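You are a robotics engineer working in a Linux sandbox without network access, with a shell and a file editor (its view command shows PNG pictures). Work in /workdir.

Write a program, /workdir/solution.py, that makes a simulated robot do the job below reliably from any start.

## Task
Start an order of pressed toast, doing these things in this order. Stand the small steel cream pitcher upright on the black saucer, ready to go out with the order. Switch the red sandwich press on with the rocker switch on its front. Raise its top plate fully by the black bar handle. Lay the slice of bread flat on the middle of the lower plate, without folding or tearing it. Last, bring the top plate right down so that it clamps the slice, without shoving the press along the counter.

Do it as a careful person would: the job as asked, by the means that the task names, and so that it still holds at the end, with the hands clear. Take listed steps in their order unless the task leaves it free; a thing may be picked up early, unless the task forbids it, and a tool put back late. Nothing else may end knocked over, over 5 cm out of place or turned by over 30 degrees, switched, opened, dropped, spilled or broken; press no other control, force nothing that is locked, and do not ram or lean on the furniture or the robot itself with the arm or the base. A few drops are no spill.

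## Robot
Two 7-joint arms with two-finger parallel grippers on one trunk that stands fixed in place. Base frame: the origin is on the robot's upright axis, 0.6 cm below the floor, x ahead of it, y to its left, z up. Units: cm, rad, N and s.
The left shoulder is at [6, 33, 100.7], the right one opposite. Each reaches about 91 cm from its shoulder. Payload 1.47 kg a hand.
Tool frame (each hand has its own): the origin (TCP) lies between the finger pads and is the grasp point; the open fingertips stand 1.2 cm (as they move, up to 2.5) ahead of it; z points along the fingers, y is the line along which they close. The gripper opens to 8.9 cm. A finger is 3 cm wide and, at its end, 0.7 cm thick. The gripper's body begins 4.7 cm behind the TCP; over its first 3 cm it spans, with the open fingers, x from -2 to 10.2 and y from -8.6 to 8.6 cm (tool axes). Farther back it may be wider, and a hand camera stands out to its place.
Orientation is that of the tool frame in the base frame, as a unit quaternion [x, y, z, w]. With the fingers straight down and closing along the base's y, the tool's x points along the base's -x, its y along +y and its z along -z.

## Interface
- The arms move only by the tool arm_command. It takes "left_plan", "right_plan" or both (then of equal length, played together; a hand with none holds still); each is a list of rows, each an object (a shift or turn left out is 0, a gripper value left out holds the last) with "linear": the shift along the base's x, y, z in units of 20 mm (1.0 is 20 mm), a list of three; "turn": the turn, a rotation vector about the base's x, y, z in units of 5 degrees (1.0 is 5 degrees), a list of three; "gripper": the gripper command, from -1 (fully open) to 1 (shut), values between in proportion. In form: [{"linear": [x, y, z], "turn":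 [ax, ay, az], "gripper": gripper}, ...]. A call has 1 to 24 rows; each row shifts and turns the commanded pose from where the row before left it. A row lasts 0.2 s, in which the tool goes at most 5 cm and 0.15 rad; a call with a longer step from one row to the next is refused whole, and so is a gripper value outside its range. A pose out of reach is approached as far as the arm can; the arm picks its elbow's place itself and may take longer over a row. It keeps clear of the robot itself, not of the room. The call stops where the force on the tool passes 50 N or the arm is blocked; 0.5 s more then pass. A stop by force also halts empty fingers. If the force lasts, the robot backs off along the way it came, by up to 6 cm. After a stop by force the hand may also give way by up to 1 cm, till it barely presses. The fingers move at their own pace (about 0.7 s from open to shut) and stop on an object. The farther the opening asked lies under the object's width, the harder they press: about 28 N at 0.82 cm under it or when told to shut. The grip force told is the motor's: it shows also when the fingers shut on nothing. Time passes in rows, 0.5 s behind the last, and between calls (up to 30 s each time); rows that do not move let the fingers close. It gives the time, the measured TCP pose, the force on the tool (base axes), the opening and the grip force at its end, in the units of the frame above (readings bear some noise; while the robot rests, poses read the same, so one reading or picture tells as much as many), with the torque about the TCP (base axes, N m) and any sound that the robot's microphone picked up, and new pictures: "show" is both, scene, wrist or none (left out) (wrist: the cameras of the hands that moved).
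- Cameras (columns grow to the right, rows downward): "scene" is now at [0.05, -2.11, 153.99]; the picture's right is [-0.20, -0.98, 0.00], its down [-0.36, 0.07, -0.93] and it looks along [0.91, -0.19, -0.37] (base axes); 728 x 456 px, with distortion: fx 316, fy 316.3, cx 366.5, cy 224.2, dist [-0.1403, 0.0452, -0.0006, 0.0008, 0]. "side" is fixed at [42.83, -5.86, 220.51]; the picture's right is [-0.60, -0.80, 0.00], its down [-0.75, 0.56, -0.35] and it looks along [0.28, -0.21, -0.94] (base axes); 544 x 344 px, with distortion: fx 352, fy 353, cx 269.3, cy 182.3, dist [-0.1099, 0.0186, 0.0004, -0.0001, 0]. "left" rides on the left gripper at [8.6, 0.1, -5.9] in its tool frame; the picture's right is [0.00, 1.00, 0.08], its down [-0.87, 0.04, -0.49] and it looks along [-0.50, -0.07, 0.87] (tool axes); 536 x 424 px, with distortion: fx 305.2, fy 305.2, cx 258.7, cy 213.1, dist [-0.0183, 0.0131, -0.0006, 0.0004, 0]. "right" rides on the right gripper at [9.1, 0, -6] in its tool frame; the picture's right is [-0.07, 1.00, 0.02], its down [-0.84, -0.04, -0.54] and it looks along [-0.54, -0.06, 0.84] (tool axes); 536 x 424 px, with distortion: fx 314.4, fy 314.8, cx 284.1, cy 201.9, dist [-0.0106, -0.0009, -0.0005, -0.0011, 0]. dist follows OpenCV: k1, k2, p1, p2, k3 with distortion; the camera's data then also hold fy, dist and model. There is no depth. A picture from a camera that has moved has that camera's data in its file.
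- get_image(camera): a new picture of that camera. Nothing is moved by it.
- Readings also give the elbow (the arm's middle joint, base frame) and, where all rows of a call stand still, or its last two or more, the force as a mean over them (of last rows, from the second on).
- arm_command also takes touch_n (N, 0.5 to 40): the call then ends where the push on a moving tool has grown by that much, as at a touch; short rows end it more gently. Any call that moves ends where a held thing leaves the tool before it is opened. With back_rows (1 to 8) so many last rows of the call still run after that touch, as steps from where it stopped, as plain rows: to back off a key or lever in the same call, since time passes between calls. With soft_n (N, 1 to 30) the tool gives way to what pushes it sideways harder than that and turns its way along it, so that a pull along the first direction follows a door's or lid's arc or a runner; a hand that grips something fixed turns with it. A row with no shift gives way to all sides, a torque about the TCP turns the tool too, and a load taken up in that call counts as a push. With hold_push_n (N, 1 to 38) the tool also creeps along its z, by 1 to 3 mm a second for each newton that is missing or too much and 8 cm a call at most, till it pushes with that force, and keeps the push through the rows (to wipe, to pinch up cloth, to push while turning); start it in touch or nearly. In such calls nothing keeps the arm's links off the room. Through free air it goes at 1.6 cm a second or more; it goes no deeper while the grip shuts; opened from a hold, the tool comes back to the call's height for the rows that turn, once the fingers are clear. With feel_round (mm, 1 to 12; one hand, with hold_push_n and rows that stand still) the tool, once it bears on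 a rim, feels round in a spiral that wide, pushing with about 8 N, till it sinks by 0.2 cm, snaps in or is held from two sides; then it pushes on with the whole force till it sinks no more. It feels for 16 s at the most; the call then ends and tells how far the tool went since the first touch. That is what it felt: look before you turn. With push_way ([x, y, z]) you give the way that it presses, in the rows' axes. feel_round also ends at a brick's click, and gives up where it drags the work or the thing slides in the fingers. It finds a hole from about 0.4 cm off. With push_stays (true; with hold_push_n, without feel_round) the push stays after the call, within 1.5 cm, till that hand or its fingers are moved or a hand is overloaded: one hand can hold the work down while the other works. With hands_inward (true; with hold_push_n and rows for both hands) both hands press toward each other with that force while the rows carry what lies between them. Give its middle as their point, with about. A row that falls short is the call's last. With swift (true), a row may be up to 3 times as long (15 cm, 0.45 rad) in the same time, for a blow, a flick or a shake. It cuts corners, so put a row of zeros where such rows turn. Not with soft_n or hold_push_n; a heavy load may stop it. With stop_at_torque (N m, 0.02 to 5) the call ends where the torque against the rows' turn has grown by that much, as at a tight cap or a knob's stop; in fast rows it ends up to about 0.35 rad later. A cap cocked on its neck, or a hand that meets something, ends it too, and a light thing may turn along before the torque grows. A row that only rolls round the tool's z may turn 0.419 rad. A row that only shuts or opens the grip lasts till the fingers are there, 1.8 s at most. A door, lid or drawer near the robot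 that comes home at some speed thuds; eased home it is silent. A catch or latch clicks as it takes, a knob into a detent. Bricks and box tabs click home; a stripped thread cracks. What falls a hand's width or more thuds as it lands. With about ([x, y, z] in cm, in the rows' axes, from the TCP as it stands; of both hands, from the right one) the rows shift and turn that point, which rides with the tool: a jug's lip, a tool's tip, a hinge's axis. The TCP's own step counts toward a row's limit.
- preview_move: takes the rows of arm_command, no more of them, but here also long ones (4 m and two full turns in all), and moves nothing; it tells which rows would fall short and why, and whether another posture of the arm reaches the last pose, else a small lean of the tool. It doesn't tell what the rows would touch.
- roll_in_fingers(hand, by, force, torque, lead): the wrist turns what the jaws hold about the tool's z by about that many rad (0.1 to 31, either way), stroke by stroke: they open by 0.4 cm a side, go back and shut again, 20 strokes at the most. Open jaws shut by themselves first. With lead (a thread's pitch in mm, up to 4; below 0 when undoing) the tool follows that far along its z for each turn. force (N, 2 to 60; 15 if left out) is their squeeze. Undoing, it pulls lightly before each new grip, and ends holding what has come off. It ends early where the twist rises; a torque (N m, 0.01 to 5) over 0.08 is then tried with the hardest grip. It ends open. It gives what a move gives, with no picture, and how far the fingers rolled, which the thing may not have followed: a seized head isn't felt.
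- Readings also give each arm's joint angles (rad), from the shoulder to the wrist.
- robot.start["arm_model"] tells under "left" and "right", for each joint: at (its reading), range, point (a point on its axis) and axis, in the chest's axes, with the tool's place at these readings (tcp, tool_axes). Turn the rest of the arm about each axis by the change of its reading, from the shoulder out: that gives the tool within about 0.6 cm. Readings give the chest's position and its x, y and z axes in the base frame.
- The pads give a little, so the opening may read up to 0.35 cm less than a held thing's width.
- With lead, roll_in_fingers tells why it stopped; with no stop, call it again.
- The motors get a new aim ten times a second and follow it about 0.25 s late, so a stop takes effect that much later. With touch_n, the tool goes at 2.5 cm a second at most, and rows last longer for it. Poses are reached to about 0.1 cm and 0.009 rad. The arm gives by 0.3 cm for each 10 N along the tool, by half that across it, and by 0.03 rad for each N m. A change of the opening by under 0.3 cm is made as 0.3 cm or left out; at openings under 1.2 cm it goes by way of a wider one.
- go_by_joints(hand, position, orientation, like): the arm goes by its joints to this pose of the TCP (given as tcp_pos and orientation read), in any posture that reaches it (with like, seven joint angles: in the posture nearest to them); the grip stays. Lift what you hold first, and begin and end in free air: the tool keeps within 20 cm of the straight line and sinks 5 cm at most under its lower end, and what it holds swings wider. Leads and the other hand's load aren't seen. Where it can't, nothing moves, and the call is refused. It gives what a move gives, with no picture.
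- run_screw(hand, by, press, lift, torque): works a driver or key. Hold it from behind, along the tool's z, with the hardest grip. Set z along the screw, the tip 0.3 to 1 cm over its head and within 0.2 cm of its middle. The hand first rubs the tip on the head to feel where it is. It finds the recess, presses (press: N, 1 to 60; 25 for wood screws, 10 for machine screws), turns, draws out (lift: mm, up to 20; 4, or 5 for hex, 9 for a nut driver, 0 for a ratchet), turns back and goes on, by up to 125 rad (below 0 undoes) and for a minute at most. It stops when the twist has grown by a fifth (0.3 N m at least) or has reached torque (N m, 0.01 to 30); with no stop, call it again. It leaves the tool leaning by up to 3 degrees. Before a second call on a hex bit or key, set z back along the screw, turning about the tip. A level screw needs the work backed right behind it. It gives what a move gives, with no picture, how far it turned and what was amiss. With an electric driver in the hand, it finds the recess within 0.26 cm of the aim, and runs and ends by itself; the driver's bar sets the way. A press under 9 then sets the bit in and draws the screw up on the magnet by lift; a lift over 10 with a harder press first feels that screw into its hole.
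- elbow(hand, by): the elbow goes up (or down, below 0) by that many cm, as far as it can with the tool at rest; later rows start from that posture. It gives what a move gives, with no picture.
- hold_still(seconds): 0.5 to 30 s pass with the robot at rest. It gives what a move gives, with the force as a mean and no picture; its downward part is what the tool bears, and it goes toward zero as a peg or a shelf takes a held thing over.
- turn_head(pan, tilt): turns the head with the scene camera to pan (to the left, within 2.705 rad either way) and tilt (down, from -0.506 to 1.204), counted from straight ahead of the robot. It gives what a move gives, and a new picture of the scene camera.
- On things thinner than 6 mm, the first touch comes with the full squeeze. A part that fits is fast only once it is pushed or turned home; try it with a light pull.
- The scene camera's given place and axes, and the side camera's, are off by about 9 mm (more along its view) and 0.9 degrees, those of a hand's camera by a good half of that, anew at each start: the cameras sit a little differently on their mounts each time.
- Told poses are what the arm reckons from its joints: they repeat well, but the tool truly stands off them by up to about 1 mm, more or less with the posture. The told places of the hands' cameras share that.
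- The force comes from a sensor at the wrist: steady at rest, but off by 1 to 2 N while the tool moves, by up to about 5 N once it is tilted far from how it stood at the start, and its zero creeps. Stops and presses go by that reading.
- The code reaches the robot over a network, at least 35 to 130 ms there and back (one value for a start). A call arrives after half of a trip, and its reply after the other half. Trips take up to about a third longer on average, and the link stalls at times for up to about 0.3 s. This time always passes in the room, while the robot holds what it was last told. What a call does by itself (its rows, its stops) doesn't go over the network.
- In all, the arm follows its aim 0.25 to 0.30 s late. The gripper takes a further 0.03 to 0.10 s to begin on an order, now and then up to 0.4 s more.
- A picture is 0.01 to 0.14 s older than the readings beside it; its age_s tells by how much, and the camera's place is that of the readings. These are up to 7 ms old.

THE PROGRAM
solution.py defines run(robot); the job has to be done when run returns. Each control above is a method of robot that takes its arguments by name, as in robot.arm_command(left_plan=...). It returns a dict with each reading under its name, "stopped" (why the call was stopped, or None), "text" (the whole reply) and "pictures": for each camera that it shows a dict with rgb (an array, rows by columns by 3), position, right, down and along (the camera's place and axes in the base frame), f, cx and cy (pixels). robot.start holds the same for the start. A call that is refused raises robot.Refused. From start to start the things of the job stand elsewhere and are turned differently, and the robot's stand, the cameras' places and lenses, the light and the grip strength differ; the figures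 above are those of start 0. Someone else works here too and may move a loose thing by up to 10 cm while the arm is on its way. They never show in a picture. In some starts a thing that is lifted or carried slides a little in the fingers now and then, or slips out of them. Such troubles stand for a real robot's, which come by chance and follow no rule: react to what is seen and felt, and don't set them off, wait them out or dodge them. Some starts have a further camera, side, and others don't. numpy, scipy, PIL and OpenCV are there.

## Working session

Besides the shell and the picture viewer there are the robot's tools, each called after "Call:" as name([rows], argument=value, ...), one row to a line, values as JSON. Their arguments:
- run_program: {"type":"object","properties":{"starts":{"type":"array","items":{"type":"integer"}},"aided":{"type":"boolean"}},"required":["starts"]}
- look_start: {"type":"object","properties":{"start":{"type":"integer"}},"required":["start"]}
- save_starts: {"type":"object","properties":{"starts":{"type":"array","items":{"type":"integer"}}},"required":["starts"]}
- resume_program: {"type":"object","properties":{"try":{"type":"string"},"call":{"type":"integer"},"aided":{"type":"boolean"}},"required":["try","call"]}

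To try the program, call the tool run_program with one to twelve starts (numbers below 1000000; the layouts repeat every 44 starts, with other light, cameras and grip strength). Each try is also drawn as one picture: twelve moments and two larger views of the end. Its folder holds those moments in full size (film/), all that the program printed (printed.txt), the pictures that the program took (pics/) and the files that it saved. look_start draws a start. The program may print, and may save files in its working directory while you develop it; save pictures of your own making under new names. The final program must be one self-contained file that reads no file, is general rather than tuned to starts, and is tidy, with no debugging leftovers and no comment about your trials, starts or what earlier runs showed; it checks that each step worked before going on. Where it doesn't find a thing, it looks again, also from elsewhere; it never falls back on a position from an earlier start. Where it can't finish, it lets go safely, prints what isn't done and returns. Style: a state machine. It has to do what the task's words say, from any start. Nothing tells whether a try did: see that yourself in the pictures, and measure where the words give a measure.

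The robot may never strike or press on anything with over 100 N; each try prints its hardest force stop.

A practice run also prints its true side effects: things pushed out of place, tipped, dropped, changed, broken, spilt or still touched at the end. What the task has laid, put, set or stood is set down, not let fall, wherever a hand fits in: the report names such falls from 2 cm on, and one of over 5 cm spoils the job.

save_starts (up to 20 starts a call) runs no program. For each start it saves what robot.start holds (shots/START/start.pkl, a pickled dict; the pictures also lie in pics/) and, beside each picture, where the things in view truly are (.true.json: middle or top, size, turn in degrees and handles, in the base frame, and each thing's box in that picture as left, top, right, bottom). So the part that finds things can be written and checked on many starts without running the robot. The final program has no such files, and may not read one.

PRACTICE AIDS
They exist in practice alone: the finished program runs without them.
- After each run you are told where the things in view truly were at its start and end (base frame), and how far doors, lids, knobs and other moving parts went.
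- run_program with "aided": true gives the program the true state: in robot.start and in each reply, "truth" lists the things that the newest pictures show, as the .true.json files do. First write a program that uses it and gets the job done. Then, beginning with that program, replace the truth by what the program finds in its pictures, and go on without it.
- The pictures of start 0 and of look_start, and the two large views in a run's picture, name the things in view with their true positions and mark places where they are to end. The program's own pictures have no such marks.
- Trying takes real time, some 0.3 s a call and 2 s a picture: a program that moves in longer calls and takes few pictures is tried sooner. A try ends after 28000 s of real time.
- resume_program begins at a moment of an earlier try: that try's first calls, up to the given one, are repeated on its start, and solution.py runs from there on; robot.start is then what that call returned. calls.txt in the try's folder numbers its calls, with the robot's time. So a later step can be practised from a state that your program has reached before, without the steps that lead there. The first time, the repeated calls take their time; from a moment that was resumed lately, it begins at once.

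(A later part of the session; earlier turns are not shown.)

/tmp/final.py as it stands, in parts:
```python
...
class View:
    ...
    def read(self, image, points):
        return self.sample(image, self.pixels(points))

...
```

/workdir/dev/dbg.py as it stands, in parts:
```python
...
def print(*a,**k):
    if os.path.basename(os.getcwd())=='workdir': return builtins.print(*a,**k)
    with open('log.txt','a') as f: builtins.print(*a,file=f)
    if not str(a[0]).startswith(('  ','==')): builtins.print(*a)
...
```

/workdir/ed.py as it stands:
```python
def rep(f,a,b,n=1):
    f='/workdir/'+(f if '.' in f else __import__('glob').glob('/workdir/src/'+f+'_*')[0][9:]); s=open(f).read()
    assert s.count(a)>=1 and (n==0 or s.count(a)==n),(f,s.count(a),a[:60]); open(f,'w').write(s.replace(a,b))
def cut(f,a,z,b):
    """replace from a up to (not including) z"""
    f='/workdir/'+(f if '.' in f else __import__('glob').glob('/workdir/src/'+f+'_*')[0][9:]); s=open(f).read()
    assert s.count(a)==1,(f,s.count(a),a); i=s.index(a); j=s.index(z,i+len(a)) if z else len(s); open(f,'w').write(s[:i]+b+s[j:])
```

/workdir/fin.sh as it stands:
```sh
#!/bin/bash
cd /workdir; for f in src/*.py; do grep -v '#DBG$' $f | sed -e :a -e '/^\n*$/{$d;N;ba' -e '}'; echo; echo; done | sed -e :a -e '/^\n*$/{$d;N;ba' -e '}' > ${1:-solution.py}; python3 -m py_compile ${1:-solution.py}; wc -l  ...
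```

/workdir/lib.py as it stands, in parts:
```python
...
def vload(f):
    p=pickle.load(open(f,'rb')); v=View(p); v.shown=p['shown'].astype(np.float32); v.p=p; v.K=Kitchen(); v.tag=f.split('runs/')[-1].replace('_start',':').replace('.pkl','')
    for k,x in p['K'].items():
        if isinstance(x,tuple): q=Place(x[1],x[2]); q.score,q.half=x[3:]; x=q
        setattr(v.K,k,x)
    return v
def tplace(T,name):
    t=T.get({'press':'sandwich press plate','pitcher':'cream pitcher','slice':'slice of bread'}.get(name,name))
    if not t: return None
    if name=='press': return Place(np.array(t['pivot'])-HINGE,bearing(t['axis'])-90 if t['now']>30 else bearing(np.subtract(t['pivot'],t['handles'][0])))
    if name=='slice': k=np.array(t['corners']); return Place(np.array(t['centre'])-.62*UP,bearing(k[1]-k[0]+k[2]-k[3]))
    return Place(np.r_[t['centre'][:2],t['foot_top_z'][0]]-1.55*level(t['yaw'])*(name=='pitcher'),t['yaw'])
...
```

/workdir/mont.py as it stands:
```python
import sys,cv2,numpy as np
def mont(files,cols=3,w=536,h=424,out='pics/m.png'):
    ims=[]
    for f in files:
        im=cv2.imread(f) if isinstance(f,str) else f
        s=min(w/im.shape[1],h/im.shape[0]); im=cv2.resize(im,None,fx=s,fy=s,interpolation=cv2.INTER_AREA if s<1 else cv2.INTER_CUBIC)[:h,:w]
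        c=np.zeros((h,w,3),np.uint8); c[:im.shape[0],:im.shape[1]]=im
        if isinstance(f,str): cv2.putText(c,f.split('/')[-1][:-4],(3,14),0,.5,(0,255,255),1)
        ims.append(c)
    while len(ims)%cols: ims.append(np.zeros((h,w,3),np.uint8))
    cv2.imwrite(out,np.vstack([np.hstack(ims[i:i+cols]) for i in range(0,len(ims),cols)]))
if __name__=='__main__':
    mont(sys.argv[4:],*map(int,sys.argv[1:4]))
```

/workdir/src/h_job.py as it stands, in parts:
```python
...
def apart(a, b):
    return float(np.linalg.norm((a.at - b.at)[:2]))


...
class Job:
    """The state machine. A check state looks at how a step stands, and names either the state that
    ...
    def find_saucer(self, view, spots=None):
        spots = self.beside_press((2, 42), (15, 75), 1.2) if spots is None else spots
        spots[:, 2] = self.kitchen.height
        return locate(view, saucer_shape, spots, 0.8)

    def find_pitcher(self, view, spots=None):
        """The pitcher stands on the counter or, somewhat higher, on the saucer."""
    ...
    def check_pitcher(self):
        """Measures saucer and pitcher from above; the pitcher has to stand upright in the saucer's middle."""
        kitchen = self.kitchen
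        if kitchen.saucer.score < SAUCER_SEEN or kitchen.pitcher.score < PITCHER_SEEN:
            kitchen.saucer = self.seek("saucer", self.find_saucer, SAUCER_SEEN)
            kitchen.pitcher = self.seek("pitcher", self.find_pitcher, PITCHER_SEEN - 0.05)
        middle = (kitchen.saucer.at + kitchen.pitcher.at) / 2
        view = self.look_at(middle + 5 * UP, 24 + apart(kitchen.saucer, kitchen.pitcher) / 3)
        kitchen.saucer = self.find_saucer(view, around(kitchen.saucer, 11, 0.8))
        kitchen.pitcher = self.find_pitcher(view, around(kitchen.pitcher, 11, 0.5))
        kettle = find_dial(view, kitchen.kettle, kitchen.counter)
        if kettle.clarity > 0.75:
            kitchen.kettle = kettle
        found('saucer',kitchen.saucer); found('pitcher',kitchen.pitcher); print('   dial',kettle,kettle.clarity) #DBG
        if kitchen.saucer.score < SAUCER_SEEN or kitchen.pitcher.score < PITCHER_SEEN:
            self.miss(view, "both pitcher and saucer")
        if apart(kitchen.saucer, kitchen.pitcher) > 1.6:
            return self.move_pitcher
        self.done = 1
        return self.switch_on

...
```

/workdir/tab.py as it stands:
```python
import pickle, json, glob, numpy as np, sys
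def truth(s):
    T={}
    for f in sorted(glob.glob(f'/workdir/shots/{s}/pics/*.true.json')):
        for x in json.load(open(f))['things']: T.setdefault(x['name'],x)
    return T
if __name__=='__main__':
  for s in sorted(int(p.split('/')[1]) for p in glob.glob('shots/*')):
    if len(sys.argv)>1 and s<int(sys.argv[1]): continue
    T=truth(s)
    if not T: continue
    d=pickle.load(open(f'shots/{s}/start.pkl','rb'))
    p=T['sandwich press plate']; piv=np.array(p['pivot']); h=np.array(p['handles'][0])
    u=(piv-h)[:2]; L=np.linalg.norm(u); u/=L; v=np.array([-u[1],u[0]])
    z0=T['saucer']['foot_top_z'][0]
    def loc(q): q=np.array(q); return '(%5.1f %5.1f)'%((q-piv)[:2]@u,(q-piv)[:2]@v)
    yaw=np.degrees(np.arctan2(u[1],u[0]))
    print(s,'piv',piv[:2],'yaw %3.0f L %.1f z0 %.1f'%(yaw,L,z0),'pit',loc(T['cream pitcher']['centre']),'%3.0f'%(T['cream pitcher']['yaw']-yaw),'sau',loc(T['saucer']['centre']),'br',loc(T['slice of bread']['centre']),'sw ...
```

```bash
cd /workdir && cat src/d_body.py src/b_arm.py
```

```text
# ---------------------------------------------------------------- planning and moving

class Trouble(Exception):
    """A step did not work out."""


class Body:
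    """The robot: its readings, its moves, and the choice of hand and posture for them.

    One hand at most is busy; the other arm stands in its rest posture meanwhile."""

    def __init__(self, robot):
        self.robot = robot
        self.now = dict(robot.start)
        chest = np.array(self.now["chest position"])
        self.arms = {hand: Arm(self.now["arm_model"][hand], chest) for hand in HANDS}
        self.aim = {hand: self.pose(hand) for hand in HANDS}
        self.rest = {hand: self.joints(hand) for hand in HANDS}
        self.asked = dict.fromkeys(HANDS)
        self.busy = None
        self.chosen, self.shunned = [], []
        self.trail = {hand: [] for hand in HANDS}
        self.random = np.random.default_rng(0)

    def call(self, control, **arguments):
        reply = getattr(self.robot, control)(**arguments)
        self.now.update(reply)
        return reply

    def pose(self, hand):
        return np.array(self.now[hand + "_tcp_pos"]), Rotation.from_quat(self.now[hand + "_orientation"]).as_matrix()

    def joints(self, hand):
        return np.array(self.now[hand + "_joint angles"])

    def opening(self, hand):
        return float(np.clip(self.now[hand + "_opening"], 0, OPEN))

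    def force(self, hand):
        return np.array(self.now[hand + "_wrist_force"])

    def squeeze(self, hand):
        return self.now[hand + "_grip_force"]

    def heard(self, sound):
        return sound in self.now["text"]

    def glide(self, hand, poses, step=3.0, swing=0.12, opening=None, lag=1.5, **options):
        """Goes through the poses in rows of at most that step and swing; tells why it stopped, if it did."""
        way = [self.aim[hand]]
        for pose in poses:
            way += between(way[-1], pose, step, swing)
        rows = [{"linear": ((b[0] - a[0]) / 2).tolist(), "turn": (np.degrees(rotvec(b[1] @ a[1].T)) / 5).tolist()}
                for a, b in zip(way, way[1:])]
        if opening not in (None, self.asked[hand]):
            rows[0]["gripper"], self.asked[hand] = float(1 - 2 * opening / OPEN), opening
        for first in range(0, len(rows), 24):
            part = rows[first:first + 24]
            stopped = self.call("arm_command", **{hand + "_plan": part}, **options)["stopped"]
            if stopped:
                self.aim[hand], self.asked[hand] = self.pose(hand), None
                return stopped
        self.aim[hand] = way[-1]
        if np.linalg.norm(self.aim[hand][0] - self.pose(hand)[0]) > lag:
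            self.aim[hand] = self.pose(hand)
            return "the hand fell short"
        if "hold_push_n" in options:
            self.aim[hand] = (self.pose(hand)[0], way[-1][1])
        return None

    def move(self, hand, poses, **options):
        """A glide that has to get to its end."""
        stopped = self.glide(hand, poses, **options)
        if stopped:
            self.give_up(stopped)

    def shun(self):
        """Other ways are preferred to the chosen one from now on."""
        self.shunned += self.chosen
        self.chosen = []

    def give_up(self, reason):
        self.shun()
        raise Trouble(reason)

    def shifted(self, hand, shift):
        return [(self.aim[hand][0] + shift, self.aim[hand][1])]

    def grip(self, hand, opening):
        self.glide(hand, [self.aim[hand]], opening=opening)

    def own_parts(self, hand):
        """Distance functions of the trunk, the head and the other arm."""
        other = HANDS[hand == "left"]
        q = self.rest[other] if self.busy == other else self.joints(other)
        centres, tcp = self.arms[other].balls(q[None], OPEN)[0][0, HAND_BALLS:], self.arms[other].pose(q[None])[0][0]
        shoulder, elbow, wrist = self.arms[other].shoulder, centres[4:6].mean(0), centres[11:13].mean(0)
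        return {"mast": rod((-9, 0, 70), (-7, 0, 150), 5), "head": rod((-5, -3, 155), (-5, 3, 155), 10),
                "other column": rod(shoulder - 30 * UP, shoulder, 8), "other upper arm": rod(shoulder, elbow, 10),
                "other forearm": rod(elbow, wrist, 10), "other hand": rod(centres[13], tcp, 11)}

    def strain(self, hand, q, opening, solids, touched=()):
        """For each posture its least clearance, and a cost that grows near things and joint stops.

        The fingers are not held against the solids named in touched."""
        arm = self.arms[hand]
        centres, radii = arm.balls(q, opening)
        radii = radii + 1.0 * (np.arange(len(radii)) >= HAND_BALLS + 2)
        gaps = [np.delete(solid(centres) - radii, SHOULDER_BALL, 1)[:, FINGER_BALLS * (name in touched):].min(1)
                for name, solid in {**solids, **self.own_parts(hand)}.items()]
        outer = np.r_[0, 12, FINGER_BALLS:HAND_BALLS, HAND_BALLS + 11:len(radii)]
        inner = np.arange(HAND_BALLS, HAND_BALLS + 4)
        apart = np.linalg.norm(centres[:, outer, None] - centres[:, None, inner], axis=-1)
        gaps.append((apart - radii[outer, None] - radii[inner]).min((1, 2)))
        gaps.append((rod(arm.shoulder - 30 * UP, arm.shoulder, 7.5)(centres[:, outer]) - radii[outer]).min(1))
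        gaps = np.array(gaps)
        return gaps.min(0), 3 * np.exp(-np.maximum(gaps, -9)).sum(0) + 3 * np.exp(-arm.slack(q) / 0.15)

    def hand_room(self, hand, q, solids):
        """For each posture, how far the gripper is from the nearest thing."""
        centres, radii = self.arms[hand].balls(q, self.opening(hand))
        return np.min([(solid(centres) - radii)[:, :HAND_BALLS].min(1) for solid in solids.values()], 0)

    def plan(self, ways, stages, hands=HANDS):
        """Tries ways on the model arms; gives (cost, hand, first posture, way) for the clear ones, the best first.

        A way is (cost, poses, note). A stage is (opening, solids, touched) and holds on the
        stretch up to the pose of the same number."""
        if not ways:
            return []
        positions = np.array([[pose[0] for pose in way[1]] for way in ways])
        axes = np.array([[pose[1] for pose in way[1]] for way in ways])
        liking = np.array([way[0] for way in ways], float)
        rough = np.zeros(len(ways))
        for k, (opening, solids, touched) in enumerate(stages):
            balls = hand_balls(opening)
            centres = positions[:, k, None] + balls[:, :3] @ axes[:, k].transpose(0, 2, 1)
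            gaps = np.array([(solid(centres) - balls[:, 3])[:, FINGER_BALLS * (name in touched):].min(1)
                             for name, solid in solids.items()])
            rough = np.maximum(rough, np.where(gaps.min(0) > 0, 3 * np.exp(-np.abs(gaps)).sum(0), np.inf))
        found = []
        for hand in hands:
            reach = np.linalg.norm(positions - 24.7 * axes[..., 2] - self.arms[hand].shoulder, axis=-1).max(1)
            order = [k for k in np.argsort(rough + liking) if np.isfinite(rough[k]) and reach[k] < 72.5]
            for first in range(0, len(order), 40):
                batch = np.array(order[first:first + 40])
                if found and rough[batch[0]] + liking[batch[0]] > min(f[0] for f in found) - 0.2:
                    break
                postures = self.arms[hand].postures(positions[batch, 0], axes[batch, 0])
                found += [(cost + liking[batch[k]] + 0.5 * (self.busy not in (hand, None)), hand, q, ways[batch[k]])
                          for cost, q, k in self.rehearse(hand, *postures, positions[batch], axes[batch], stages)]
        return sorted(found, key=lambda f: f[0])

    def choose(self, ways, stages, hands=HANDS):
        """Takes a hand to the first pose of the best way; gives the hand, the poses and the note."""
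        opening, solids, _ = stages[0]
        for _, hand, q, way in self.plan(ways, stages, hands)[:12]:
            cost=_ #DBG
            poses, note = way[1:]
            if self.busy != hand:
                self.park(solids)
                self.busy = hand
            if opening < self.opening(hand) - 0.3:
                self.grip(hand, opening)
            if self.travel(hand, q, solids, poses[0]) and (np.abs(q - self.joints(hand)).max() < 0.2
                                                           or self.can_go(hand, poses[1:], stages)):
                print('   chose',hand,round(cost,2),getattr(note,'args',[0,note])[1:],q.round(2)) #DBG
                self.chosen = [q]
                if opening > self.opening(hand) + 0.3:
                    self.grip(hand, opening)
                return hand, poses, note
        raise Trouble("no hand has a clear way")

    def park(self, solids):
        """Takes the busy hand back to its place of rest, if it can in the posture that it had there."""
        hand = self.busy
        if hand and not any(self.travel(hand, self.rest[hand], solids) for _ in range(2)):
            if np.linalg.norm(self.arms[hand].pose(self.rest[hand][None])[0] - self.pose(hand)[0]) > 3:
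                raise Trouble("the arm has no clear way back")
        self.busy = None

    def settle(self, hand, solids, eye, sights):
        """Gives an arm a rest posture that keeps off the lines from the eye to these points, and takes it there."""
        arm = self.arms[hand]
        q = np.random.default_rng(0).uniform((-2, -1.4, -1, 1.3, 0, 0.4, 0), (2, 0.2, 1, 2.7, 0, 2.0, 0), (1500, 7))
        centres, radii = arm.balls(q, OPEN)
        aside = np.min([(rod(eye, sight, 0)(centres) - radii).min(1) for sight in sights], 0)
        room = self.hand_room(hand, q, solids)
        gap, strain = self.strain(hand, q, OPEN, solids)
        cost = (strain + 3 * np.exp(-aside / 8) + 3 * np.exp(-room / 5) + 5 * np.exp(-np.maximum(gap, -9) / 2.5)
                + np.exp(-(centres[..., 0].min(1) + 15) / 4) + 0.2 * np.linalg.norm(q - (0, -0.7, 0, 2, 0, 1.4, 0), axis=1))
        self.busy = hand
        for k in np.argsort(cost)[:6]:
            if self.travel(hand, q[k], solids):
                print('   rest',hand,cost[k].round(2),aside[k].round(1),gap[k].round(1),q[k].round(2)) #DBG
                self.rest[hand], self.busy = self.joints(hand), None
                return
        raise Trouble("the arm has no clear way to a rest")

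    def can_go(self, hand, poses, stages):
        """Whether the way through these poses is clear from the present posture."""
        positions, axes = (np.array([part]) for part in zip(self.aim[hand], *poses))
        return bool(self.rehearse(hand, self.joints(hand)[None], np.zeros(1, int), positions, axes, stages))

    def rehearse(self, hand, q, index, positions, axes, stages):
        """Runs the model arm from each posture along the way of its index; gives (cost, first posture, index)
        for the clear runs. Postures like that of a way given up cost more."""
        arm, first, cost, slack = self.arms[hand], q, np.zeros(len(q)), np.full(len(q), np.inf)
        for k, stage in enumerate(stages):
            before = max(k - 1, 0)
            shift = positions[:, k] - positions[:, before]
            spin = rotvec(axes[:, k] @ axes[:, before].transpose(0, 2, 1))
            n = int(1 + max(np.linalg.norm(shift, axis=1).max() / 6, np.linalg.norm(spin, axis=1).max() / 0.25))
            for part in np.arange(1, n + 1) / n:
                if not len(q):
                    return []
                last = q
                q, rest = arm.follow(q, (positions[:, before] + part * shift)[index],
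                                     (Rotation.from_rotvec(part * spin).as_matrix() @ axes[:, before])[index])
                gap, strain = self.strain(hand, q, *stage)
                jump = np.abs(q - last).max(1)
                cost = np.maximum(cost, strain + 4 * np.maximum(jump - 0.3, 0))
                slack = np.minimum(slack, arm.slack(q))
                keep = (rest < 0.1) & (gap > 0) & (slack > 0.06)
                q, index, first, cost, slack = q[keep], index[keep], first[keep], cost[keep], slack[keep]
        cost += 0.04 * np.linalg.norm(first - self.joints(hand), axis=1) + 0.05 * np.abs(first[:, 4])
        cost += 2 * np.exp(-slack / 0.25)
        cost += sum(2 * np.exp(-np.linalg.norm(first - shunned, axis=1)) for shunned in self.shunned)
        return list(zip(cost, first, index))

    def route(self, hand, goal, solids, first=()):
        """Postures, from the present one by way of these first ones to the goal, between which the joints can go straight."""
        arm, start, opening = self.arms[hand], self.joints(hand), self.opening(hand)
        ends = self.strain(hand, np.array([start, goal]), opening, solids)[0]
        parts = np.linspace(0, 1, 22)[:, None]

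        def clear(a, b, margin=1.5):
            q = (a[:, None] + (b - a)[:, None] * parts).reshape(-1, 7)
            need = np.minimum(*(gap - 0.3 + 2 * np.abs(q - end).max(1) for gap, end in zip(ends, (start, goal))))
            return (self.strain(hand, q, opening, solids)[0] > np.minimum(need, margin)).reshape(len(a), -1).all(1)

        path = [start, *first]
        if first and not clear(np.array(path[:-1]), np.array(first), 0.3).all():
            return None
        if clear(path[-1][None], goal[None])[0]:
            return path + [goal]
        trees = [[path], [[goal]]]
        for spread in np.linspace(0.15, 0.6, 14):
            tips = [np.array([path[-1] for path in tree]) for tree in trees]
            a, b = (self.random.choice(tip, 70) for tip in tips)
            via = a + (b - a) * self.random.beta(0.6, 0.6, (70, 1)) + self.random.normal(0, spread, (70, 7))
            via = via[(arm.slack(via) > 0.1) & (self.strain(hand, via, opening, solids)[0] > 1.5)]
            if not len(via):
                continue
            nearest = [np.linalg.norm((via[:, None] - tip)[..., :6], axis=-1).argmin(1) for tip in tips]
            free = [clear(tip[near], via) for tip, near in zip(tips, nearest)]
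            routes = [trees[0][nearest[0][k]] + [via[k]] + trees[1][nearest[1][k]][::-1]
                      for k in np.flatnonzero(free[0] & free[1])]
            if routes:
                rest, route = min(routes, key=lambda r: np.linalg.norm(np.diff(r, axis=0), axis=1).sum())[1:], [start]
                while rest:
                    k = max(np.flatnonzero(clear(np.tile(route[-1], (len(rest), 1)), np.array(rest))), default=0)
                    route, rest = route + [rest[k]], rest[k + 1:]
                return route
            for tree, near, ok in zip(trees, nearest, free):
                tree += [tree[near[k]] + [via[k]] for k in np.flatnonzero(ok)]
        return None

    def travel(self, hand, goal, solids, pose=None, detours=2):
        """Takes the arm to a posture, if need be first back the way it came, and tells whether it got there.
        Moves by the joints need free air, so the tool is led by rows over a first or last stretch that lies close
        to things. Should the arm take another posture than the one asked, the rest of the way is planned anew."""
        arm = self.arms[hand]
        route = self.route(hand, goal, solids) or self.route(hand, goal, solids, self.trail[hand][::-1])
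        if route is None:
            print('   no route',hand,goal.round(2)) #DBG
            return False
        self.trail[hand] = route
        way = np.vstack([np.linspace(a, b, 8 + 8 * int(np.abs((b - a) / [1, 1, 1, 1, 1, 1, 3]).max()), endpoint=False)
                         for a, b in zip(route, route[1:])] + [goal])
        poses = list(zip(*arm.pose(way)))
        poses[-1] = pose or poses[-1]
        free = self.hand_room(hand, way, solids) > 4.5
        first, last = np.r_[free[:3], True].argmax(), len(way) - 1 - np.r_[free[:-4:-1], True].argmax()
        self.move(hand, poses[1:first + 1])
        for k in (*range(8, last, 8), last):
            try:
                stopped = self.call("go_by_joints", hand=hand, position=poses[k][0].tolist(), like=way[k].tolist(),
                                    orientation=Rotation.from_matrix(poses[k][1]).as_quat().tolist())["stopped"]
            except self.robot.Refused:
                print('   refused',first,k,last,len(way),self.hand_room(hand,way,solids)[max(k-8,0):k+1].round(1),way[k]) #DBG
                return False
            self.aim[hand] = self.pose(hand) if stopped else poses[k]
            if np.abs(way[k]-self.joints(hand)).max()>.3: print('   POSTURE',k,last,way[k],(way[k]-self.joints(hand)).round(2)) #DBG
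            if stopped:
                raise Trouble(stopped)
            if np.abs(way[k] - self.joints(hand)).max() > 0.7:
                return k < last and detours > 0 and self.travel(hand, goal, solids, pose, detours - 1)
        self.move(hand, poses[last + 1:])
        if np.abs(goal-self.joints(hand)).max()>.3: print('   LED off',(goal-self.joints(hand)).round(2)) #DBG
        return True
# ---------------------------------------------------------------- arm model

# Balls that cover the right arm's links (the left arm is its mirror image): the number of
# joints that carry the ball, its place from the shoulder with all joints at zero, its radius.
LINK_BALLS = np.array([
    (2, 0, 5, 1, 6.2), (2, 0, 5, 10, 5.8), (2, 0, 1, 17, 5.5), (3, 1.5, 1, 23, 5.5),
    (3, 5.2, 2, 29.3, 5.8), (4, 5.2, -6, 29.3, 5.8), (4, 1.5, -6, 35, 5), (4, -2.5, -3, 41, 5),
    (4, -2.5, 0, 47, 4.6), (5, -2.5, -2.5, 52, 4.8), (5, -2.5, -7, 57, 4.2), (5, -2.5, -6, 63.5, 4.6),
    (6, -2.5, 1, 63.5, 4.8), (6, -9.5, 0, 63, 5), (6, -10.1, 0, 68, 4.4), (6, -10.1, 0, 72.5, 4.4)])
FINGER_BALLS, HAND_BALLS = 24, 49
SHOULDER_BALL = HAND_BALLS


def hand_balls(opening):
    """Balls (x, y, z, radius) that cover the gripper in its tool frame, the fingers first."""
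    y, tip = opening / 2, lead(opening)
    knuckle = [(x, np.interp(opening, (0, 3, OPEN), (4.5, 5.9, 7.9)),
                np.interp(opening, (0, 3, OPEN), (-4.5, -5.0, -7.1)), 1.0) for x in (-0.7, 0.7)]
    pad = [(x, y + 0.35, tip - back, 0.4) for x in (-1.2, 0, 1.2) for back in (0.4, 1.9, 3.5)]
    finger = pad + [(0, y + 0.75, tip - back, 0.7) for back in (1.5, 2.7, 3.9)]
    side = [*knuckle, (0, y + 1.1, tip - 4.7, 1.1), (0, y + 2.6, tip - 6.2, 1.1), (0, 3.2, -7.2, 2.5),
            (0.8, 2.3, -10.5, 3.0), (-0.8, 2.3, -10.5, 3.0), (0, 4.5, -17, 1.4), (-4.0, 1.0, -9.2, 1.4),
            (-4.0, 1.0, -11.6, 1.4)]
    middle = [(0, 0, -8, 3.4), (0, 0, -13.5, 4.3), (5.3, 0, -10.8, 1.2), (7.2, 0, -9.5, 1.2), (9.5, 0, -7.6, 2.6)]
    mirror = np.array([1, -1, 1, 1])
    return np.vstack([finger, finger * mirror, side, side * mirror, middle])


class Arm:
    """Kinematics of one arm; all methods work on batches of joint angles."""

    def __init__(self, model, chest):
        self.limits = np.array(model["range"])
        self.points = np.array(model["point"]) + chest
        self.axes = unit(model["axis"])
        self.tcp = np.array(model["tcp"]) + chest
        self.tool = Rotation.from_matrix(np.array(model["tool_axes"]).T).as_matrix()
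        spins, shifts = self.links(-np.array([model["at"]]))
        self.points = np.einsum("kij,kj->ki", spins[0, :7], self.points) + shifts[0, :7]
        self.axes = np.einsum("kij,kj->ki", spins[0, :7], self.axes)
        self.tcp, self.tool = spins[0, 7] @ self.tcp + shifts[0, 7], spins[0, 7] @ self.tool
        self.shoulder = self.points[0]
        self.sense = np.sign(self.axes[0, 2])
        self.cover = LINK_BALLS[:, 1:4] * [1, self.sense, 1] + self.shoulder

    def links(self, q):
        spins = np.tile(np.eye(3), (len(q), 8, 1, 1))
        shifts = np.zeros((len(q), 8, 3))
        for k, (point, axis) in enumerate(zip(self.points, self.axes)):
            K = np.cross(np.eye(3), axis)
            a = q[:, k, None, None]
            spins[:, k + 1] = spins[:, k] @ (np.eye(3) + np.sin(a) * K + (1 - np.cos(a)) * (K @ K))
            shifts[:, k + 1] = shifts[:, k] + (spins[:, k] - spins[:, k + 1]) @ point
        return spins, shifts

    def pose(self, q):
        spins, shifts = self.links(q)
        return spins[:, 7] @ self.tcp + shifts[:, 7], spins[:, 7] @ self.tool

    def follow(self, q, position, axes, rounds=3):
        """Goes to a pose with the least joint motion; gives the joints and what is left of the way."""
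        for k in range(rounds + 1):
            spins, shifts = self.links(q)
            tcp = spins[:, 7] @ self.tcp + shifts[:, 7]
            error = np.hstack([(position - tcp) / 30, rotvec(axes @ (spins[:, 7] @ self.tool).transpose(0, 2, 1))])
            if k == rounds:
                return q, 30 * np.linalg.norm(error, axis=1)
            lines = np.einsum("nkij,kj->nki", spins[:, :7], self.axes)
            points = np.einsum("nkij,kj->nki", spins[:, :7], self.points) + shifts[:, :7]
            J = np.concatenate([np.cross(lines, tcp[:, None] - points) / 30, lines], 2)
            step = (J @ np.linalg.solve(J.transpose(0, 2, 1) @ J + 1e-3 * np.eye(6), error[..., None]))[..., 0]
            step /= np.maximum(1, np.abs(step).max(1, keepdims=True) / 0.4)
            q = np.clip(q + step, self.limits[:, 0] + 0.03, self.limits[:, 1] - 0.03)

    def postures(self, position, axes):
        """Several postures for each of these poses, with the index of the pose that each reaches."""
        seeds = np.array([(swivel, -0.2, -swivel, 1.7, *wrist, 0) for swivel in (-0.9, 0, 0.9)
                          for wrist in ((0, 1.0), (1.5, 1.0), (-1.5, 1.0), (0, -0.7))])
        index = np.repeat(np.arange(len(position)), len(seeds))
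        q, position, axes = np.tile(seeds, (len(position), 1)), position[index], axes[index]
        wrist = position - 25 * axes[:, :, 2] - self.shoulder
        q[:, 0] += self.sense * np.arctan2(wrist[:, 1], np.maximum(wrist[:, 0], 5))
        for _ in range(4):
            twist = self.pose(q)[1].transpose(0, 2, 1) @ axes
            roll = np.arctan2(twist[:, 1, 0] - twist[:, 0, 1], twist[:, 0, 0] + twist[:, 1, 1])
            q[:, 6] = wrap(q[:, 6] + self.sense * roll, 2 * np.pi)
            q, rest = self.follow(q, position, axes, 4)
        return q[rest < 0.05], index[rest < 0.05]

    def slack(self, q):
        """How far the joints are from their stops, and the elbow from straight."""
        return np.minimum(np.minimum(q - self.limits[:, 0], self.limits[:, 1] - q).min(1), q[:, 3] - 0.42)

    def balls(self, q, opening):
        """Centres and radii of the balls that cover gripper and links, in that order."""
        spins, shifts = self.links(q)
        hand = hand_balls(opening)
        link = LINK_BALLS[:, 0].astype(int)
        on_hand = (self.tcp + hand[:, :3] @ self.tool.T) @ spins[:, 7].transpose(0, 2, 1) + shifts[:, 7, None]
        on_links = np.einsum("nkij,kj->nki", spins[:, link], self.cover) + shifts[:, link]
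        return np.concatenate([on_hand, on_links], 1), np.r_[hand[:, 3], LINK_BALLS[:, 4]]
```

```bash
cd /workdir && export OMP_NUM_THREADS=1 OPENBLAS_NUM_THREADS=1; cat > t43.py <<'E'
from lib import *
import multiprocessing, os
ds=sorted(glob.glob('runs/03[789]*')+glob.glob('runs/04[2-9]*')+glob.glob('runs/054*'))
def one(d):
    fs=sorted(glob.glob(d+'/v*_check_raised_scene*'))
    if not fs: return
    v=vload(fs[0]); T=v.p['truth']; K=v.K
    t=tplace(T,'pitcher')
    if not t: return
    j=Job.__new__(Job); j.kitchen=K
    K.saucer=j.find_saucer(v)
    p=j.find_pitcher(v)
    ts=tplace(T,'saucer') or t
    return v.tag,np.array([apart(p,t),p.score,apart(K.saucer,ts),K.saucer.score])
with multiprocessing.Pool(2) as P: R=[r for r in P.map(one,ds) if r]
A=np.array([r[1] for r in R]); print(len(A)); print(np.percentile(A,[0,2,10,50,90,98,100],axis=0))
for r in R:
    if r[1][0]>2.5 or r[1][1]<.55 or r[1][2]>2.5 or r[1][3]<.4: print(*r)
E
time python3 t43.py
```

```text
81
[[0.06 0.61 0.04 0.46]
 [0.12 0.62 0.11 0.48]
 [0.21 0.66 0.19 0.51]
 [0.58 0.7  0.53 0.56]
 [1.16 0.73 0.93 0.63]
 [1.82 0.74 1.28 0.65]
 [2.04 0.8  1.77 0.67]]
real	0m10.404s
user	0m17.455s
sys	0m1.351s
```

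```bash
cd /workdir && export OMP_NUM_THREADS=1 OPENBLAS_NUM_THREADS=1; python3 - <<'E'
from ed import *
rep('h','PITCHER_SEEN - 0.05','PITCHER_SEEN + 0.1')
E
grep -h "POSTURE" runs/04[5-9]*/log.txt runs/054*/log.txt | cut -c1-140 | head -40; grep -c POSTURE runs/04[5-9]*/log.txt runs/054*/log.txt | grep -v ":0" | tr '\n' ' '; cat lg.sh
```

```text
   POSTURE 16 16 [-0.57 -1.1  -0.21  2.38 -0.26  1.12  0.1 ] [ 0.72 -0.04 -0.29  0.01 -0.64 -0.04  0.55]
   POSTURE 8 21 [-0.47 -0.97  0.53  2.46  0.75  0.42  0.49] [-0.25 -0.09  0.17 -0.04  0.47  0.1  -0.34]
   POSTURE 16 37 [ 0.47  0.23  0.56  2.36 -0.32 -0.98 -0.89] [-1.62 -0.97  2.28  0.14  0.05  0.44 -1.4 ]
   POSTURE 24 37 [ 0.87  0.29 -0.19  2.64 -0.76 -1.17 -0.8 ] [-0.86 -0.77  1.    0.62 -0.28  0.28 -1.79]
   POSTURE 8 8 [ 1.21 -1.24 -0.43  1.87  0.    1.27  0.  ] [ 0.56 -0.26  0.05  0.03 -0.56 -0.15  0.43]
   POSTURE 21 21 [ 0.98  0.03 -0.09  1.98  2.23 -0.71 -0.23] [ 0.48  0.   -0.49 -0.01  0.03  0.   -0.02]
   POSTURE 24 24 [ 1.38 -1.19 -0.12  1.46  0.02  0.93 -0.01] [ 0.55 -0.14  0.26  0.05 -0.8  -0.2   0.42]
   POSTURE 8 16 [ 1.05 -1.   -0.03  1.66 -0.    0.84 -0.03] [ 1.07 -0.07  0.08  0.08 -1.2  -0.47  0.61]
   POSTURE 16 16 [ 1.38 -1.19 -0.12  1.46  0.02  0.93 -0.01] [ 0.55 -0.13  0.26  0.04 -0.8  -0.2   0.42]
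   POSTURE 16 16 [ 1.38 -1.19 -0.12  1.46  0.02  0.93 -0.01] [ 1.45 -0.58  0.58  0.08 -1.83 -0.92  0.56]
   POSTURE 16 16 [ 1.38 -1.19 -0.12  1.46  0.02  0.93 -0.01] [ 0.55 -0.14  0.26  0.05 -0.8  -0.2   0.42]
   POSTURE 16 16 [ 1.38 -1.19 -0.12  1.46  0.02  0.93 -0.01] [ 0.62 -0.17  0.3   0.06 -0.9  -0.26  0.45]
   POSTURE 8 21 [-0.47 -0.97  0.53  2.46  0.75  0.42  0.48] [-0.25 -0.09  0.17 -0.04  0.47  0.11 -0.34]
   POSTURE 8 8 [ 1.21 -1.24 -0.43  1.87  0.    1.27  0.  ] [ 0.56 -0.26  0.06  0.03 -0.56 -0.15  0.43]
   POSTURE 16 16 [ 0.58 -0.01  0.94  2.14 -1.07  1.17  0.42] [-0.35 -0.01  0.34  0.    0.01 -0.01 -0.01]
   POSTURE 8 21 [-0.47 -0.97  0.54  2.46  0.74  0.42  0.49] [-0.25 -0.09  0.18 -0.04  0.47  0.1  -0.35]
   POSTURE 16 21 [-0.51 -0.98  0.86  2.6   1.67 -0.28  0.45] [ 0.09  0.05  0.01  0.12 -0.49 -0.07  0.5 ]
   POSTURE 8 8 [ 1.21 -1.24 -0.43  1.87  0.    1.27  0.  ] [ 0.56 -0.26  0.06  0.03 -0.56 -0.15  0.43]
   POSTURE 8 21 [-0.47 -0.98  0.53  2.48  0.76  0.42  0.48] [-0.24 -0.09  0.17 -0.03  0.46  0.1  -0.33]
   POSTURE 16 16 [ 0.77 -1.18 -0.22  2.3  -0.95  1.76  1.13] [ 1.02 -0.08 -0.26 -0.08 -0.6   0.53  0.56]
   POSTURE 32 32 [ 1.38 -1.19 -0.12  1.45  0.02  0.93 -0.01] [ 1.45 -0.57  0.58  0.08 -1.82 -0.91  0.56]
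   POSTURE 16 16 [ 1.38 -1.19 -0.12  1.45  0.02  0.93 -0.01] [ 0.54 -0.14  0.26  0.05 -0.79 -0.2   0.41]
   POSTURE 32 32 [ 1.38 -1.19 -0.12  1.45  0.02  0.93 -0.01] [ 0.62 -0.17  0.3   0.06 -0.9  -0.26  0.45]
   POSTURE 8 8 [ 1.21 -1.24 -0.43  1.87  0.    1.27  0.  ] [ 0.55 -0.26  0.06  0.03 -0.56 -0.15  0.43]
   POSTURE 8 29 [ 0.78  0.02 -0.73  1.89  1.58  2.1  -0.32] [ 0.35  0.   -0.35  0.    0.    0.   -0.  ]
   POSTURE 16 16 [ 0.58 -0.02  0.93  2.14 -1.06  1.17  0.42] [-0.32 -0.01  0.32 -0.    0.01 -0.01 -0.01]
   POSTURE 16 29 [-0.58  0.01  0.12  2.16 -1.13 -0.41  0.18] [-0.32  0.    0.32 -0.01 -0.02 -0.    0.02]
   POSTURE 8 21 [-0.19 -1.03 -0.62  2.41 -1.04  0.47  0.3 ] [ 1.38 -0.54 -0.68  0.39  1.02  1.24 -1.44]
   POSTURE 8 29 [-0.55 -0.97 -0.24  2.55 -0.84  0.44  0.07] [ 0.27 -0.02 -0.19 -0.04 -0.45  0.13  0.33]
   POSTURE 16 16 [-0.41 -0.8   0.03  1.63  0.    1.02  0.  ] [-1.37  0.05  0.12  0.09  1.23 -0.54 -0.63]
   POSTURE 16 16 [-0.44 -1.25  0.16  2.39 -0.28  1.4   0.63] [-0.36 -0.57  0.03  0.39 -2.88  2.83  2.75]
   POSTURE 16 16 [-0.15 -1.28 -0.15  2.46 -0.48  1.3   0.46] [ 1.35 -0.5  -0.32  0.42  2.12  2.56 -2.07]
   POSTURE 8 21 [-0.17 -1.2  -0.77  2.42 -1.16  0.45  0.33] [ 0.92 -0.72 -0.32  0.36  0.94  1.11 -1.34]
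   POSTURE 8 21 [-0.7  -1.06 -0.43  2.6  -1.04  0.38 -0.01] [ 1.1  -0.34 -0.52  0.34  1.03  1.03 -1.33]
   POSTURE 16 16 [-0.41 -0.8   0.03  1.63  0.    1.02  0.  ] [-0.42 -0.    0.08  0.02  0.42 -0.07 -0.26]
   POSTURE 8 21 [-0.53 -1.1  -0.55  2.57 -1.47  0.41  0.17] [ 1.07 -0.37 -0.5   0.2   0.42  0.9  -0.79]
   POSTURE 16 16 [-0.41 -0.8   0.03  1.63  0.    1.02  0.  ] [-1.37  0.05  0.12  0.08  1.23 -0.54 -0.63]
   POSTURE 16 16 [-0.43 -1.24  0.16  2.39 -0.29  1.41  0.65] [-0.37 -0.57  0.04  0.39 -2.88  2.85  2.75]
   POSTURE 8 16 [-0.41 -1.2  -0.67  2.29 -0.07  1.05 -1.1 ] [ 0.31 -0.2  -0.09  0.01 -0.36 -0.03  0.3 ]
   POSTURE 16 16 [-0.15 -1.28 -0.15  2.46 -0.48  1.29  0.46] [ 1.35 -0.5  -0.33  0.42  2.12  2.56 -2.07]
runs/045_start418/log.txt:1 runs/046_start112/log.txt:1 runs/046_start119/log.txt:2 runs/046_start138/log.txt:1 runs/046_start139/log.txt:1 runs/046_start160/log.txt:6 runs/047_start112/log.txt:1 runs/047_start138/log.txt:2 runs/047_start156/log.txt:2 runs/048_start182/log.txt:1 runs/048_start200/log.txt:1 runs/048_start52/log.txt:1 runs/048_start77/log.txt:3 runs/049_start182/log.txt:3 runs/049_start221/log.txt:1 runs/049_start224/log.txt:2 runs/049_start229/log.txt:2 runs/049_start235/log.txt:3 runs/049_start238/log.txt:2 runs/054_start229/log.txt:3 runs/054_start235/log.txt:3 runs/054_start236/log.txt:1 runs/054_start242/log.txt:6 runs/054_start243/log.txt:5 runs/054_start273/log.txt:2 runs/054_start279/log.txt:2 #!/bin/bash
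# lg.sh run from-pattern nlines
grep -v "fingers right\|fingers left\|posture off" runs/$1/log.txt | sed -n "/$2/,\$p" | head -$3 | tr -s ' ' | sed 's/; the commanded.*one//; s/stopped: stopped/stop/; s/ real .*//; s/np.float64//g' | cut -c1-130
```

```bash
cd /workdir && grep -h "   rest" runs/049*/log.txt runs/054*/log.txt | cut -c1-100 | sort -k3 -n | awk 'NR%2==0' | head -30
```

```text
   rest left 0.2 32.7 14.4 [-0.23 -0.33  0.18  1.77  0.    1.29  0.  ]
   rest left 0.2 34.3 13.0 [-0.04 -0.39 -0.07  2.15  0.    1.2   0.  ]
   rest left 0.2 34.9 14.5 [-0.04 -0.39 -0.07  2.15  0.    1.2   0.  ]
   rest left 0.21 34.5 12.4 [-0.23 -0.33  0.18  1.77  0.    1.29  0.  ]
   rest left 0.24 29.9 12.5 [-0.23 -0.33  0.18  1.77  0.    1.29  0.  ]
   rest left 0.42 23.2 18.4 [ 0.51 -0.48 -0.29  1.61  0.    0.69  0.  ]
   rest left 0.43 23.9 15.8 [ 0.3  -0.44 -0.59  1.52  0.    0.72  0.  ]
   rest left 0.47 21.4 18.2 [ 0.51 -0.48 -0.29  1.61  0.    0.69  0.  ]
   rest left 0.48 20.9 17.5 [ 0.51 -0.48 -0.29  1.61  0.    0.69  0.  ]
   rest left 0.48 21.6 18.1 [ 0.3  -0.44 -0.59  1.52  0.    0.72  0.  ]
   rest left 0.59 20.8 19.6 [ 1.39 -1.2  -0.12  1.46  0.    0.93  0.  ]
   rest right 0.82 17.9 11.8 [-0.15 -0.62  0.4   2.22  0.    1.9   0.  ]
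   rest right 1.06 13.1 10.3 [ 1.16 -0.35 -0.22  1.33  0.    0.5   0.  ]
   rest right 1.08 14.1 8.6 [ 1.16 -0.35 -0.22  1.33  0.    0.5   0.  ]
   rest right 1.14 11.5 12.0 [ 1.16 -0.35 -0.22  1.33  0.    0.5   0.  ]
   rest right 1.2 12.2 8.8 [ 0.98 -0.38  0.01  1.32  0.    0.42  0.  ]
   rest right 1.24 11.7 8.7 [ 0.98 -0.38  0.01  1.32  0.    0.42  0.  ]
   rest left 1.85 7.2 18.6 [ 0.55 -0.93 -0.11  1.5   0.    1.31  0.  ]
   rest right 2.0 8.7 9.3 [-0.13 -0.82  0.05  1.34  0.    0.74  0.  ]
   rest right 2.33 5.8 6.4 [ 0.41 -0.11  0.25  1.34  0.    0.51  0.  ]
   rest right 2.69 5.2 7.6 [-0.13 -0.82  0.05  1.34  0.    0.74  0.  ]
   rest right 2.98 3.0 8.4 [-0.41 -0.8   0.03  1.63  0.    1.02  0.  ]
   rest right 3.35 2.6 6.3 [-0.41 -0.8   0.03  1.63  0.    1.02  0.  ]
   rest right 3.61 1.9 8.7 [-0.15 -0.93  0.15  1.72  0.    0.52  0.  ]
```

```bash
cd /workdir && export OMP_NUM_THREADS=1 OPENBLAS_NUM_THREADS=1; ./fin.sh /tmp/final.py; python3 -m pyflakes /tmp/final.py 2>&1 | head; awk '{ if (length($0)>125) print FILENAME":"FNR": "length($0) }' /tmp/final.py; python3 - <<'E'
import re,ast,collections
s=open('/tmp/final.py').read()
c=collections.Counter(re.findall(r'[A-Za-z_]\w*',s))
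t=ast.parse(s)
for n in ast.walk(t):
    if isinstance(n,(ast.FunctionDef,ast.ClassDef)) and c[n.name]<2: print('unused def',n.name)
    if isinstance(n,ast.FunctionDef):
        st={x.id for x in ast.walk(n) if isinstance(x,ast.Name) and isinstance(x.ctx,ast.Store)}|{a.arg for a in n.args.args}
        ld={x.id for x in ast.walk(n) if isinstance(x,ast.Name) and isinstance(x.ctx,ast.Load)}
        u=st-ld-{'_','self'}
        if u: print(n.name,u)
for n in t.body:
    if isinstance(n,ast.Assign):
        for x in ast.walk(n.targets[0]):
            if isinstance(x,ast.Name) and c[x.id]<2: print('unused const',x.id)
E
cat src/a_geom.py src/c_world.py
```

```text
1749 /tmp/final.py
python3.13: No module named pyflakes
/tmp/final.py:547: 126
/tmp/final.py:820: 127
/tmp/final.py:890: 126
/tmp/final.py:905: 128
/tmp/final.py:914: 128
/tmp/final.py:931: 126
/tmp/final.py:1544: 129
candidates {'score'}
"""Starts an order of pressed toast.

A state machine stands the cream pitcher on the saucer, switches the sandwich
press on, raises its top plate, lays the slice of bread on the lower plate and
brings the top plate down. Where the top plate would strike the cereal dispenser
or end out of reach, the press is first eased aside or drawn nearer by the little
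that is lacking.

Things are found with the head camera, measured with the hand cameras and by
touch, and every move is first tried on a model of the arms and of what stands
around them. Lengths are in cm and forces in N; angles of tools and things are
in degrees, those of joints in rad.
"""
import collections
import contextlib
import functools
import itertools

import cv2
import numpy as np
from scipy import ndimage
from scipy.spatial.transform import Rotation

# ---------------------------------------------------------------- geometry

UP = np.array([0.0, 0.0, 1.0])
HANDS = ("left", "right")
OPEN = 8.89


def unit(v):
    v = np.asarray(v, float)
    return v / (np.linalg.norm(v, axis=-1, keepdims=True) + 1e-12)


def sin(a):
    return np.sin(np.radians(a))


def cos(a):
    return np.cos(np.radians(a))


def wrap(a, period=360.0):
    return (a + period / 2) % period - period / 2


def xyz(x, y, z):
    return np.stack(np.broadcast_arrays(x, y, z), -1).astype(float)


def level(a):
    """The level unit vector with that heading."""
    return xyz(cos(a), sin(a), 0.0)


def bearing(v):
    return float(np.degrees(np.arctan2(v[1], v[0])))


def turn(axis, a):
    return Rotation.from_rotvec(np.radians(a) * np.asarray(axis, float)).as_matrix()


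def rotvec(R):
    return Rotation.from_matrix(R).as_rotvec()


def tool_frame(heading, pitch, roll=0.0):
    """Fingers along that heading, pitched down; at no roll the camera is on top."""
    z = level(heading) * cos(pitch) - UP * sin(pitch)
    x = level(heading) * sin(pitch) + UP * cos(pitch)
    return np.column_stack([x, np.cross(z, x), z]) @ turn(UP, roll)


def lead(opening):
    """How far the fingertips stand ahead of the TCP at that opening."""
    return np.sqrt(5.5 ** 2 - (opening / 2 - 0.9) ** 2) - 2.99


def between(start, end, step, swing):
    """Poses on the straight way from one (position, axes) to another, the last included."""
    shift, spin = end[0] - start[0], rotvec(end[1] @ start[1].T)
    n = int(max(1, np.ceil(np.linalg.norm(shift) / step), np.ceil(np.linalg.norm(spin) / swing)))
    parts = np.arange(1, n + 1)[:, None] / n
    return list(zip(start[0] + shift * parts, Rotation.from_rotvec(spin * parts).as_matrix() @ start[1]))


# ---------------------------------------------------------------- the things and the room

PITCHER_RIM, PITCHER_HEIGHT = 3.2, 9.0
SAUCER_RADIUS, SAUCER_HEIGHT, SAUCER_FLOOR = 7.2, 2.1, 0.9
BOWL_RADIUS, BOWL_HEIGHT = 7.5, 4.7
BREAD_THICKNESS = 1.25
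KETTLE_RADIUS, DIAL_HEIGHT = 16.6, 5.2
TRAY_INSET = 0.3
USUAL_COUNTER_HEIGHT, COUNTER_THICKNESS = 91.3, 3.8
# The press in its own frame: from the counter under the hinge, x to its back, y to its left.
HINGE = np.array([0.0, 0.0, 7.15])
BAR = np.array([-30.1, 0.0, 8.55])
BAR_RADIUS = 1.1
RIGHT_FLANK = xyz([-5.5, -8.0, -10.5], -15.0, 9.7)
ROCKER = np.array([-25.67, -11.0, 2.1])
LAMP = np.array([-24.9, -8.6, 2.8])
PLATE = np.array([-14.2, 0.0, 5.9])
FULLY_RAISED, BALANCED, RESTING = 100.0, 81.0, 1.3


def box(origin, axes, low, high, rounding=0.0):
    """The distance function of a box."""
    middle, half = np.add(low, high) / 2, np.subtract(high, low) / 2 - rounding

    def distance(points):
        out = np.abs((points - origin) @ axes - middle) - half
        return np.linalg.norm(np.maximum(out, 0), axis=-1) + np.minimum(out.max(-1), 0) - rounding
    return distance


def drum(foot, radius, low, high):
    """The distance function of an upright cylinder."""
    def distance(points):
        aside = np.linalg.norm(points[..., :2] - foot[:2], axis=-1) - radius
        above = np.abs(points[..., 2] - foot[2] - (low + high) / 2) - (high - low) / 2
        return np.hypot(np.maximum(aside, 0), np.maximum(above, 0)) + np.minimum(np.maximum(aside, above), 0)
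    return distance


def rod(a, b, radius):
    """The distance function of a rod with round ends."""
    a, along = np.asarray(a, float), np.subtract(b, a)

    def distance(points):
        part = np.clip((points - a) @ along / (along @ along), 0, 1)
        return np.linalg.norm(points - a - part[..., None] * along, axis=-1) - radius
    return distance


class Place:
    """Where a thing stands and how it is turned."""

    def __init__(self, at, yaw=0.0):
        self.at, self.yaw = np.array(at, float), float(yaw)
        self.axes = turn(UP, yaw)
        self.score, self.clarity, self.half = 0.0, 0.0, None

    def world(self, points):
        return self.at + np.asarray(points, float) @ self.axes.T

    def local(self, points):
        return (np.asarray(points, float) - self.at) @ self.axes


def swung(points, angle):
    """Points of the shut top plate when it is raised by that angle (in the press's frame)."""
    return HINGE + (np.asarray(points, float) - HINGE) @ turn((0, 1, 0), angle).T


class Kitchen:
    """What is known of the room. The counter's place is on its front edge, level with the
    cereal dispenser's left side, with x toward the wall."""

    def __init__(self):
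        self.counter = self.press = self.kettle = self.bowl = None
        self.pitcher = self.saucer = self.bread = None
        self.raised = 0.0

    @property
    def height(self):
        return self.counter.at[2]

    def headroom(self):
        """By how much the top plate's right edge misses the dispenser's head on its way up."""
        head = box(self.counter.at, self.counter.axes, (32.2, -60, 0), (70, 0, 60))
        edge = self.press.world(xyz(np.arange(-19, 7.6, 0.5), -15, 26))
        shifts = np.arange(-9, 9, 0.05)
        return shifts[head(edge - shifts[:, None, None] * self.press.axes[:, 1]).min(1) > 0].max(initial=-9)

    def solids(self, raised=None, without=()):
        """Distance functions of all that the arms keep clear of, by name."""
        raised = self.raised if raised is None else raised
        room, press = (self.counter.at, self.counter.axes), self.press
        top_axes = press.axes @ turn((0, 1, 0), raised)
        handle = press.world(swung([(-25, 10.5, 9.3), BAR + (0, 10, 0), BAR - (0, 10, 0), (-25, -10.5, 9.3)], raised))
        solids = {
            "counter": box(*room, (0, -60, -95), (70, 250, 0)),
            "drawers": box(*room, (-17, -60, -95), (5, 250, -4.8)),
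            "back wall": box(*room, (60, -60, 0), (99, 250, 150)),
            "shelf": box(*room, (36, 0, 51), (70, 250, 85)),
            "dispenser": box(*room, (27, -60, 18), (70, 2, 150)),
            "side wall": box(*room, (-150, -99, -95), (70, -46, 150)),
            "jam bins": box(*room, (-150, -60, 15), (-4, -30.5, 33)),
            "side shelf": box(*room, (-150, -60, 40), (1, -23.5, 150)),
            "wall cupboards": box(*room, (-150, -60, 69), (70, -3, 150)),
            "back table": box(*room, (-150, -60, -95), (-62, 250, 0)),
            "press": box(press.at, press.axes, (-25.4, -15, -3), (1.5, 15, PLATE[2]), 1.0),
            "top plate": box(press.world(HINGE), top_axes, (-25.1, -15, -1.0), (0.5, 15, 5.0), 1.0),
            "left stay": rod(*handle[:2], BAR_RADIUS), "bar": rod(*handle[1:3], BAR_RADIUS),
            "right stay": rod(*handle[2:], BAR_RADIUS)}
        if self.kettle:
            solids["kettle"] = drum(self.kettle.at, KETTLE_RADIUS, 0, 36)
            solids["dial"] = rod(*self.kettle.world(xyz((0, KETTLE_RADIUS + 0.6), 0, DIAL_HEIGHT)), 2.0)
            solids["handles"] = box(self.kettle.at, self.kettle.axes, (-6, -19.5, 25), (6, 19.5, 28.5), 1.0)
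        if self.bowl:
            solids["bowl"] = drum(self.bowl.at, BOWL_RADIUS, 0, BOWL_HEIGHT)
        if self.pitcher:
            solids["pitcher"] = drum(self.pitcher.at, PITCHER_RIM + 0.2, 0, PITCHER_HEIGHT)
            solids["ear"] = box(self.pitcher.at, self.pitcher.axes, (3, -0.4, 2), (6.9, 0.4, 8.3), 0.4)
        if self.saucer:
            beside = self.counter.local(self.saucer.at)[1]
            solids["saucer"] = drum(self.saucer.at, SAUCER_RADIUS, 0, SAUCER_HEIGHT)
            solids["batter cup"] = box(*room, (4, beside + 10, 0), (70, 250, 12))
            solids["waffle iron"] = box(*room, (10, beside + 22, 0), (70, 250, 24))
        return {name: solid for name, solid in solids.items() if name not in without}
```

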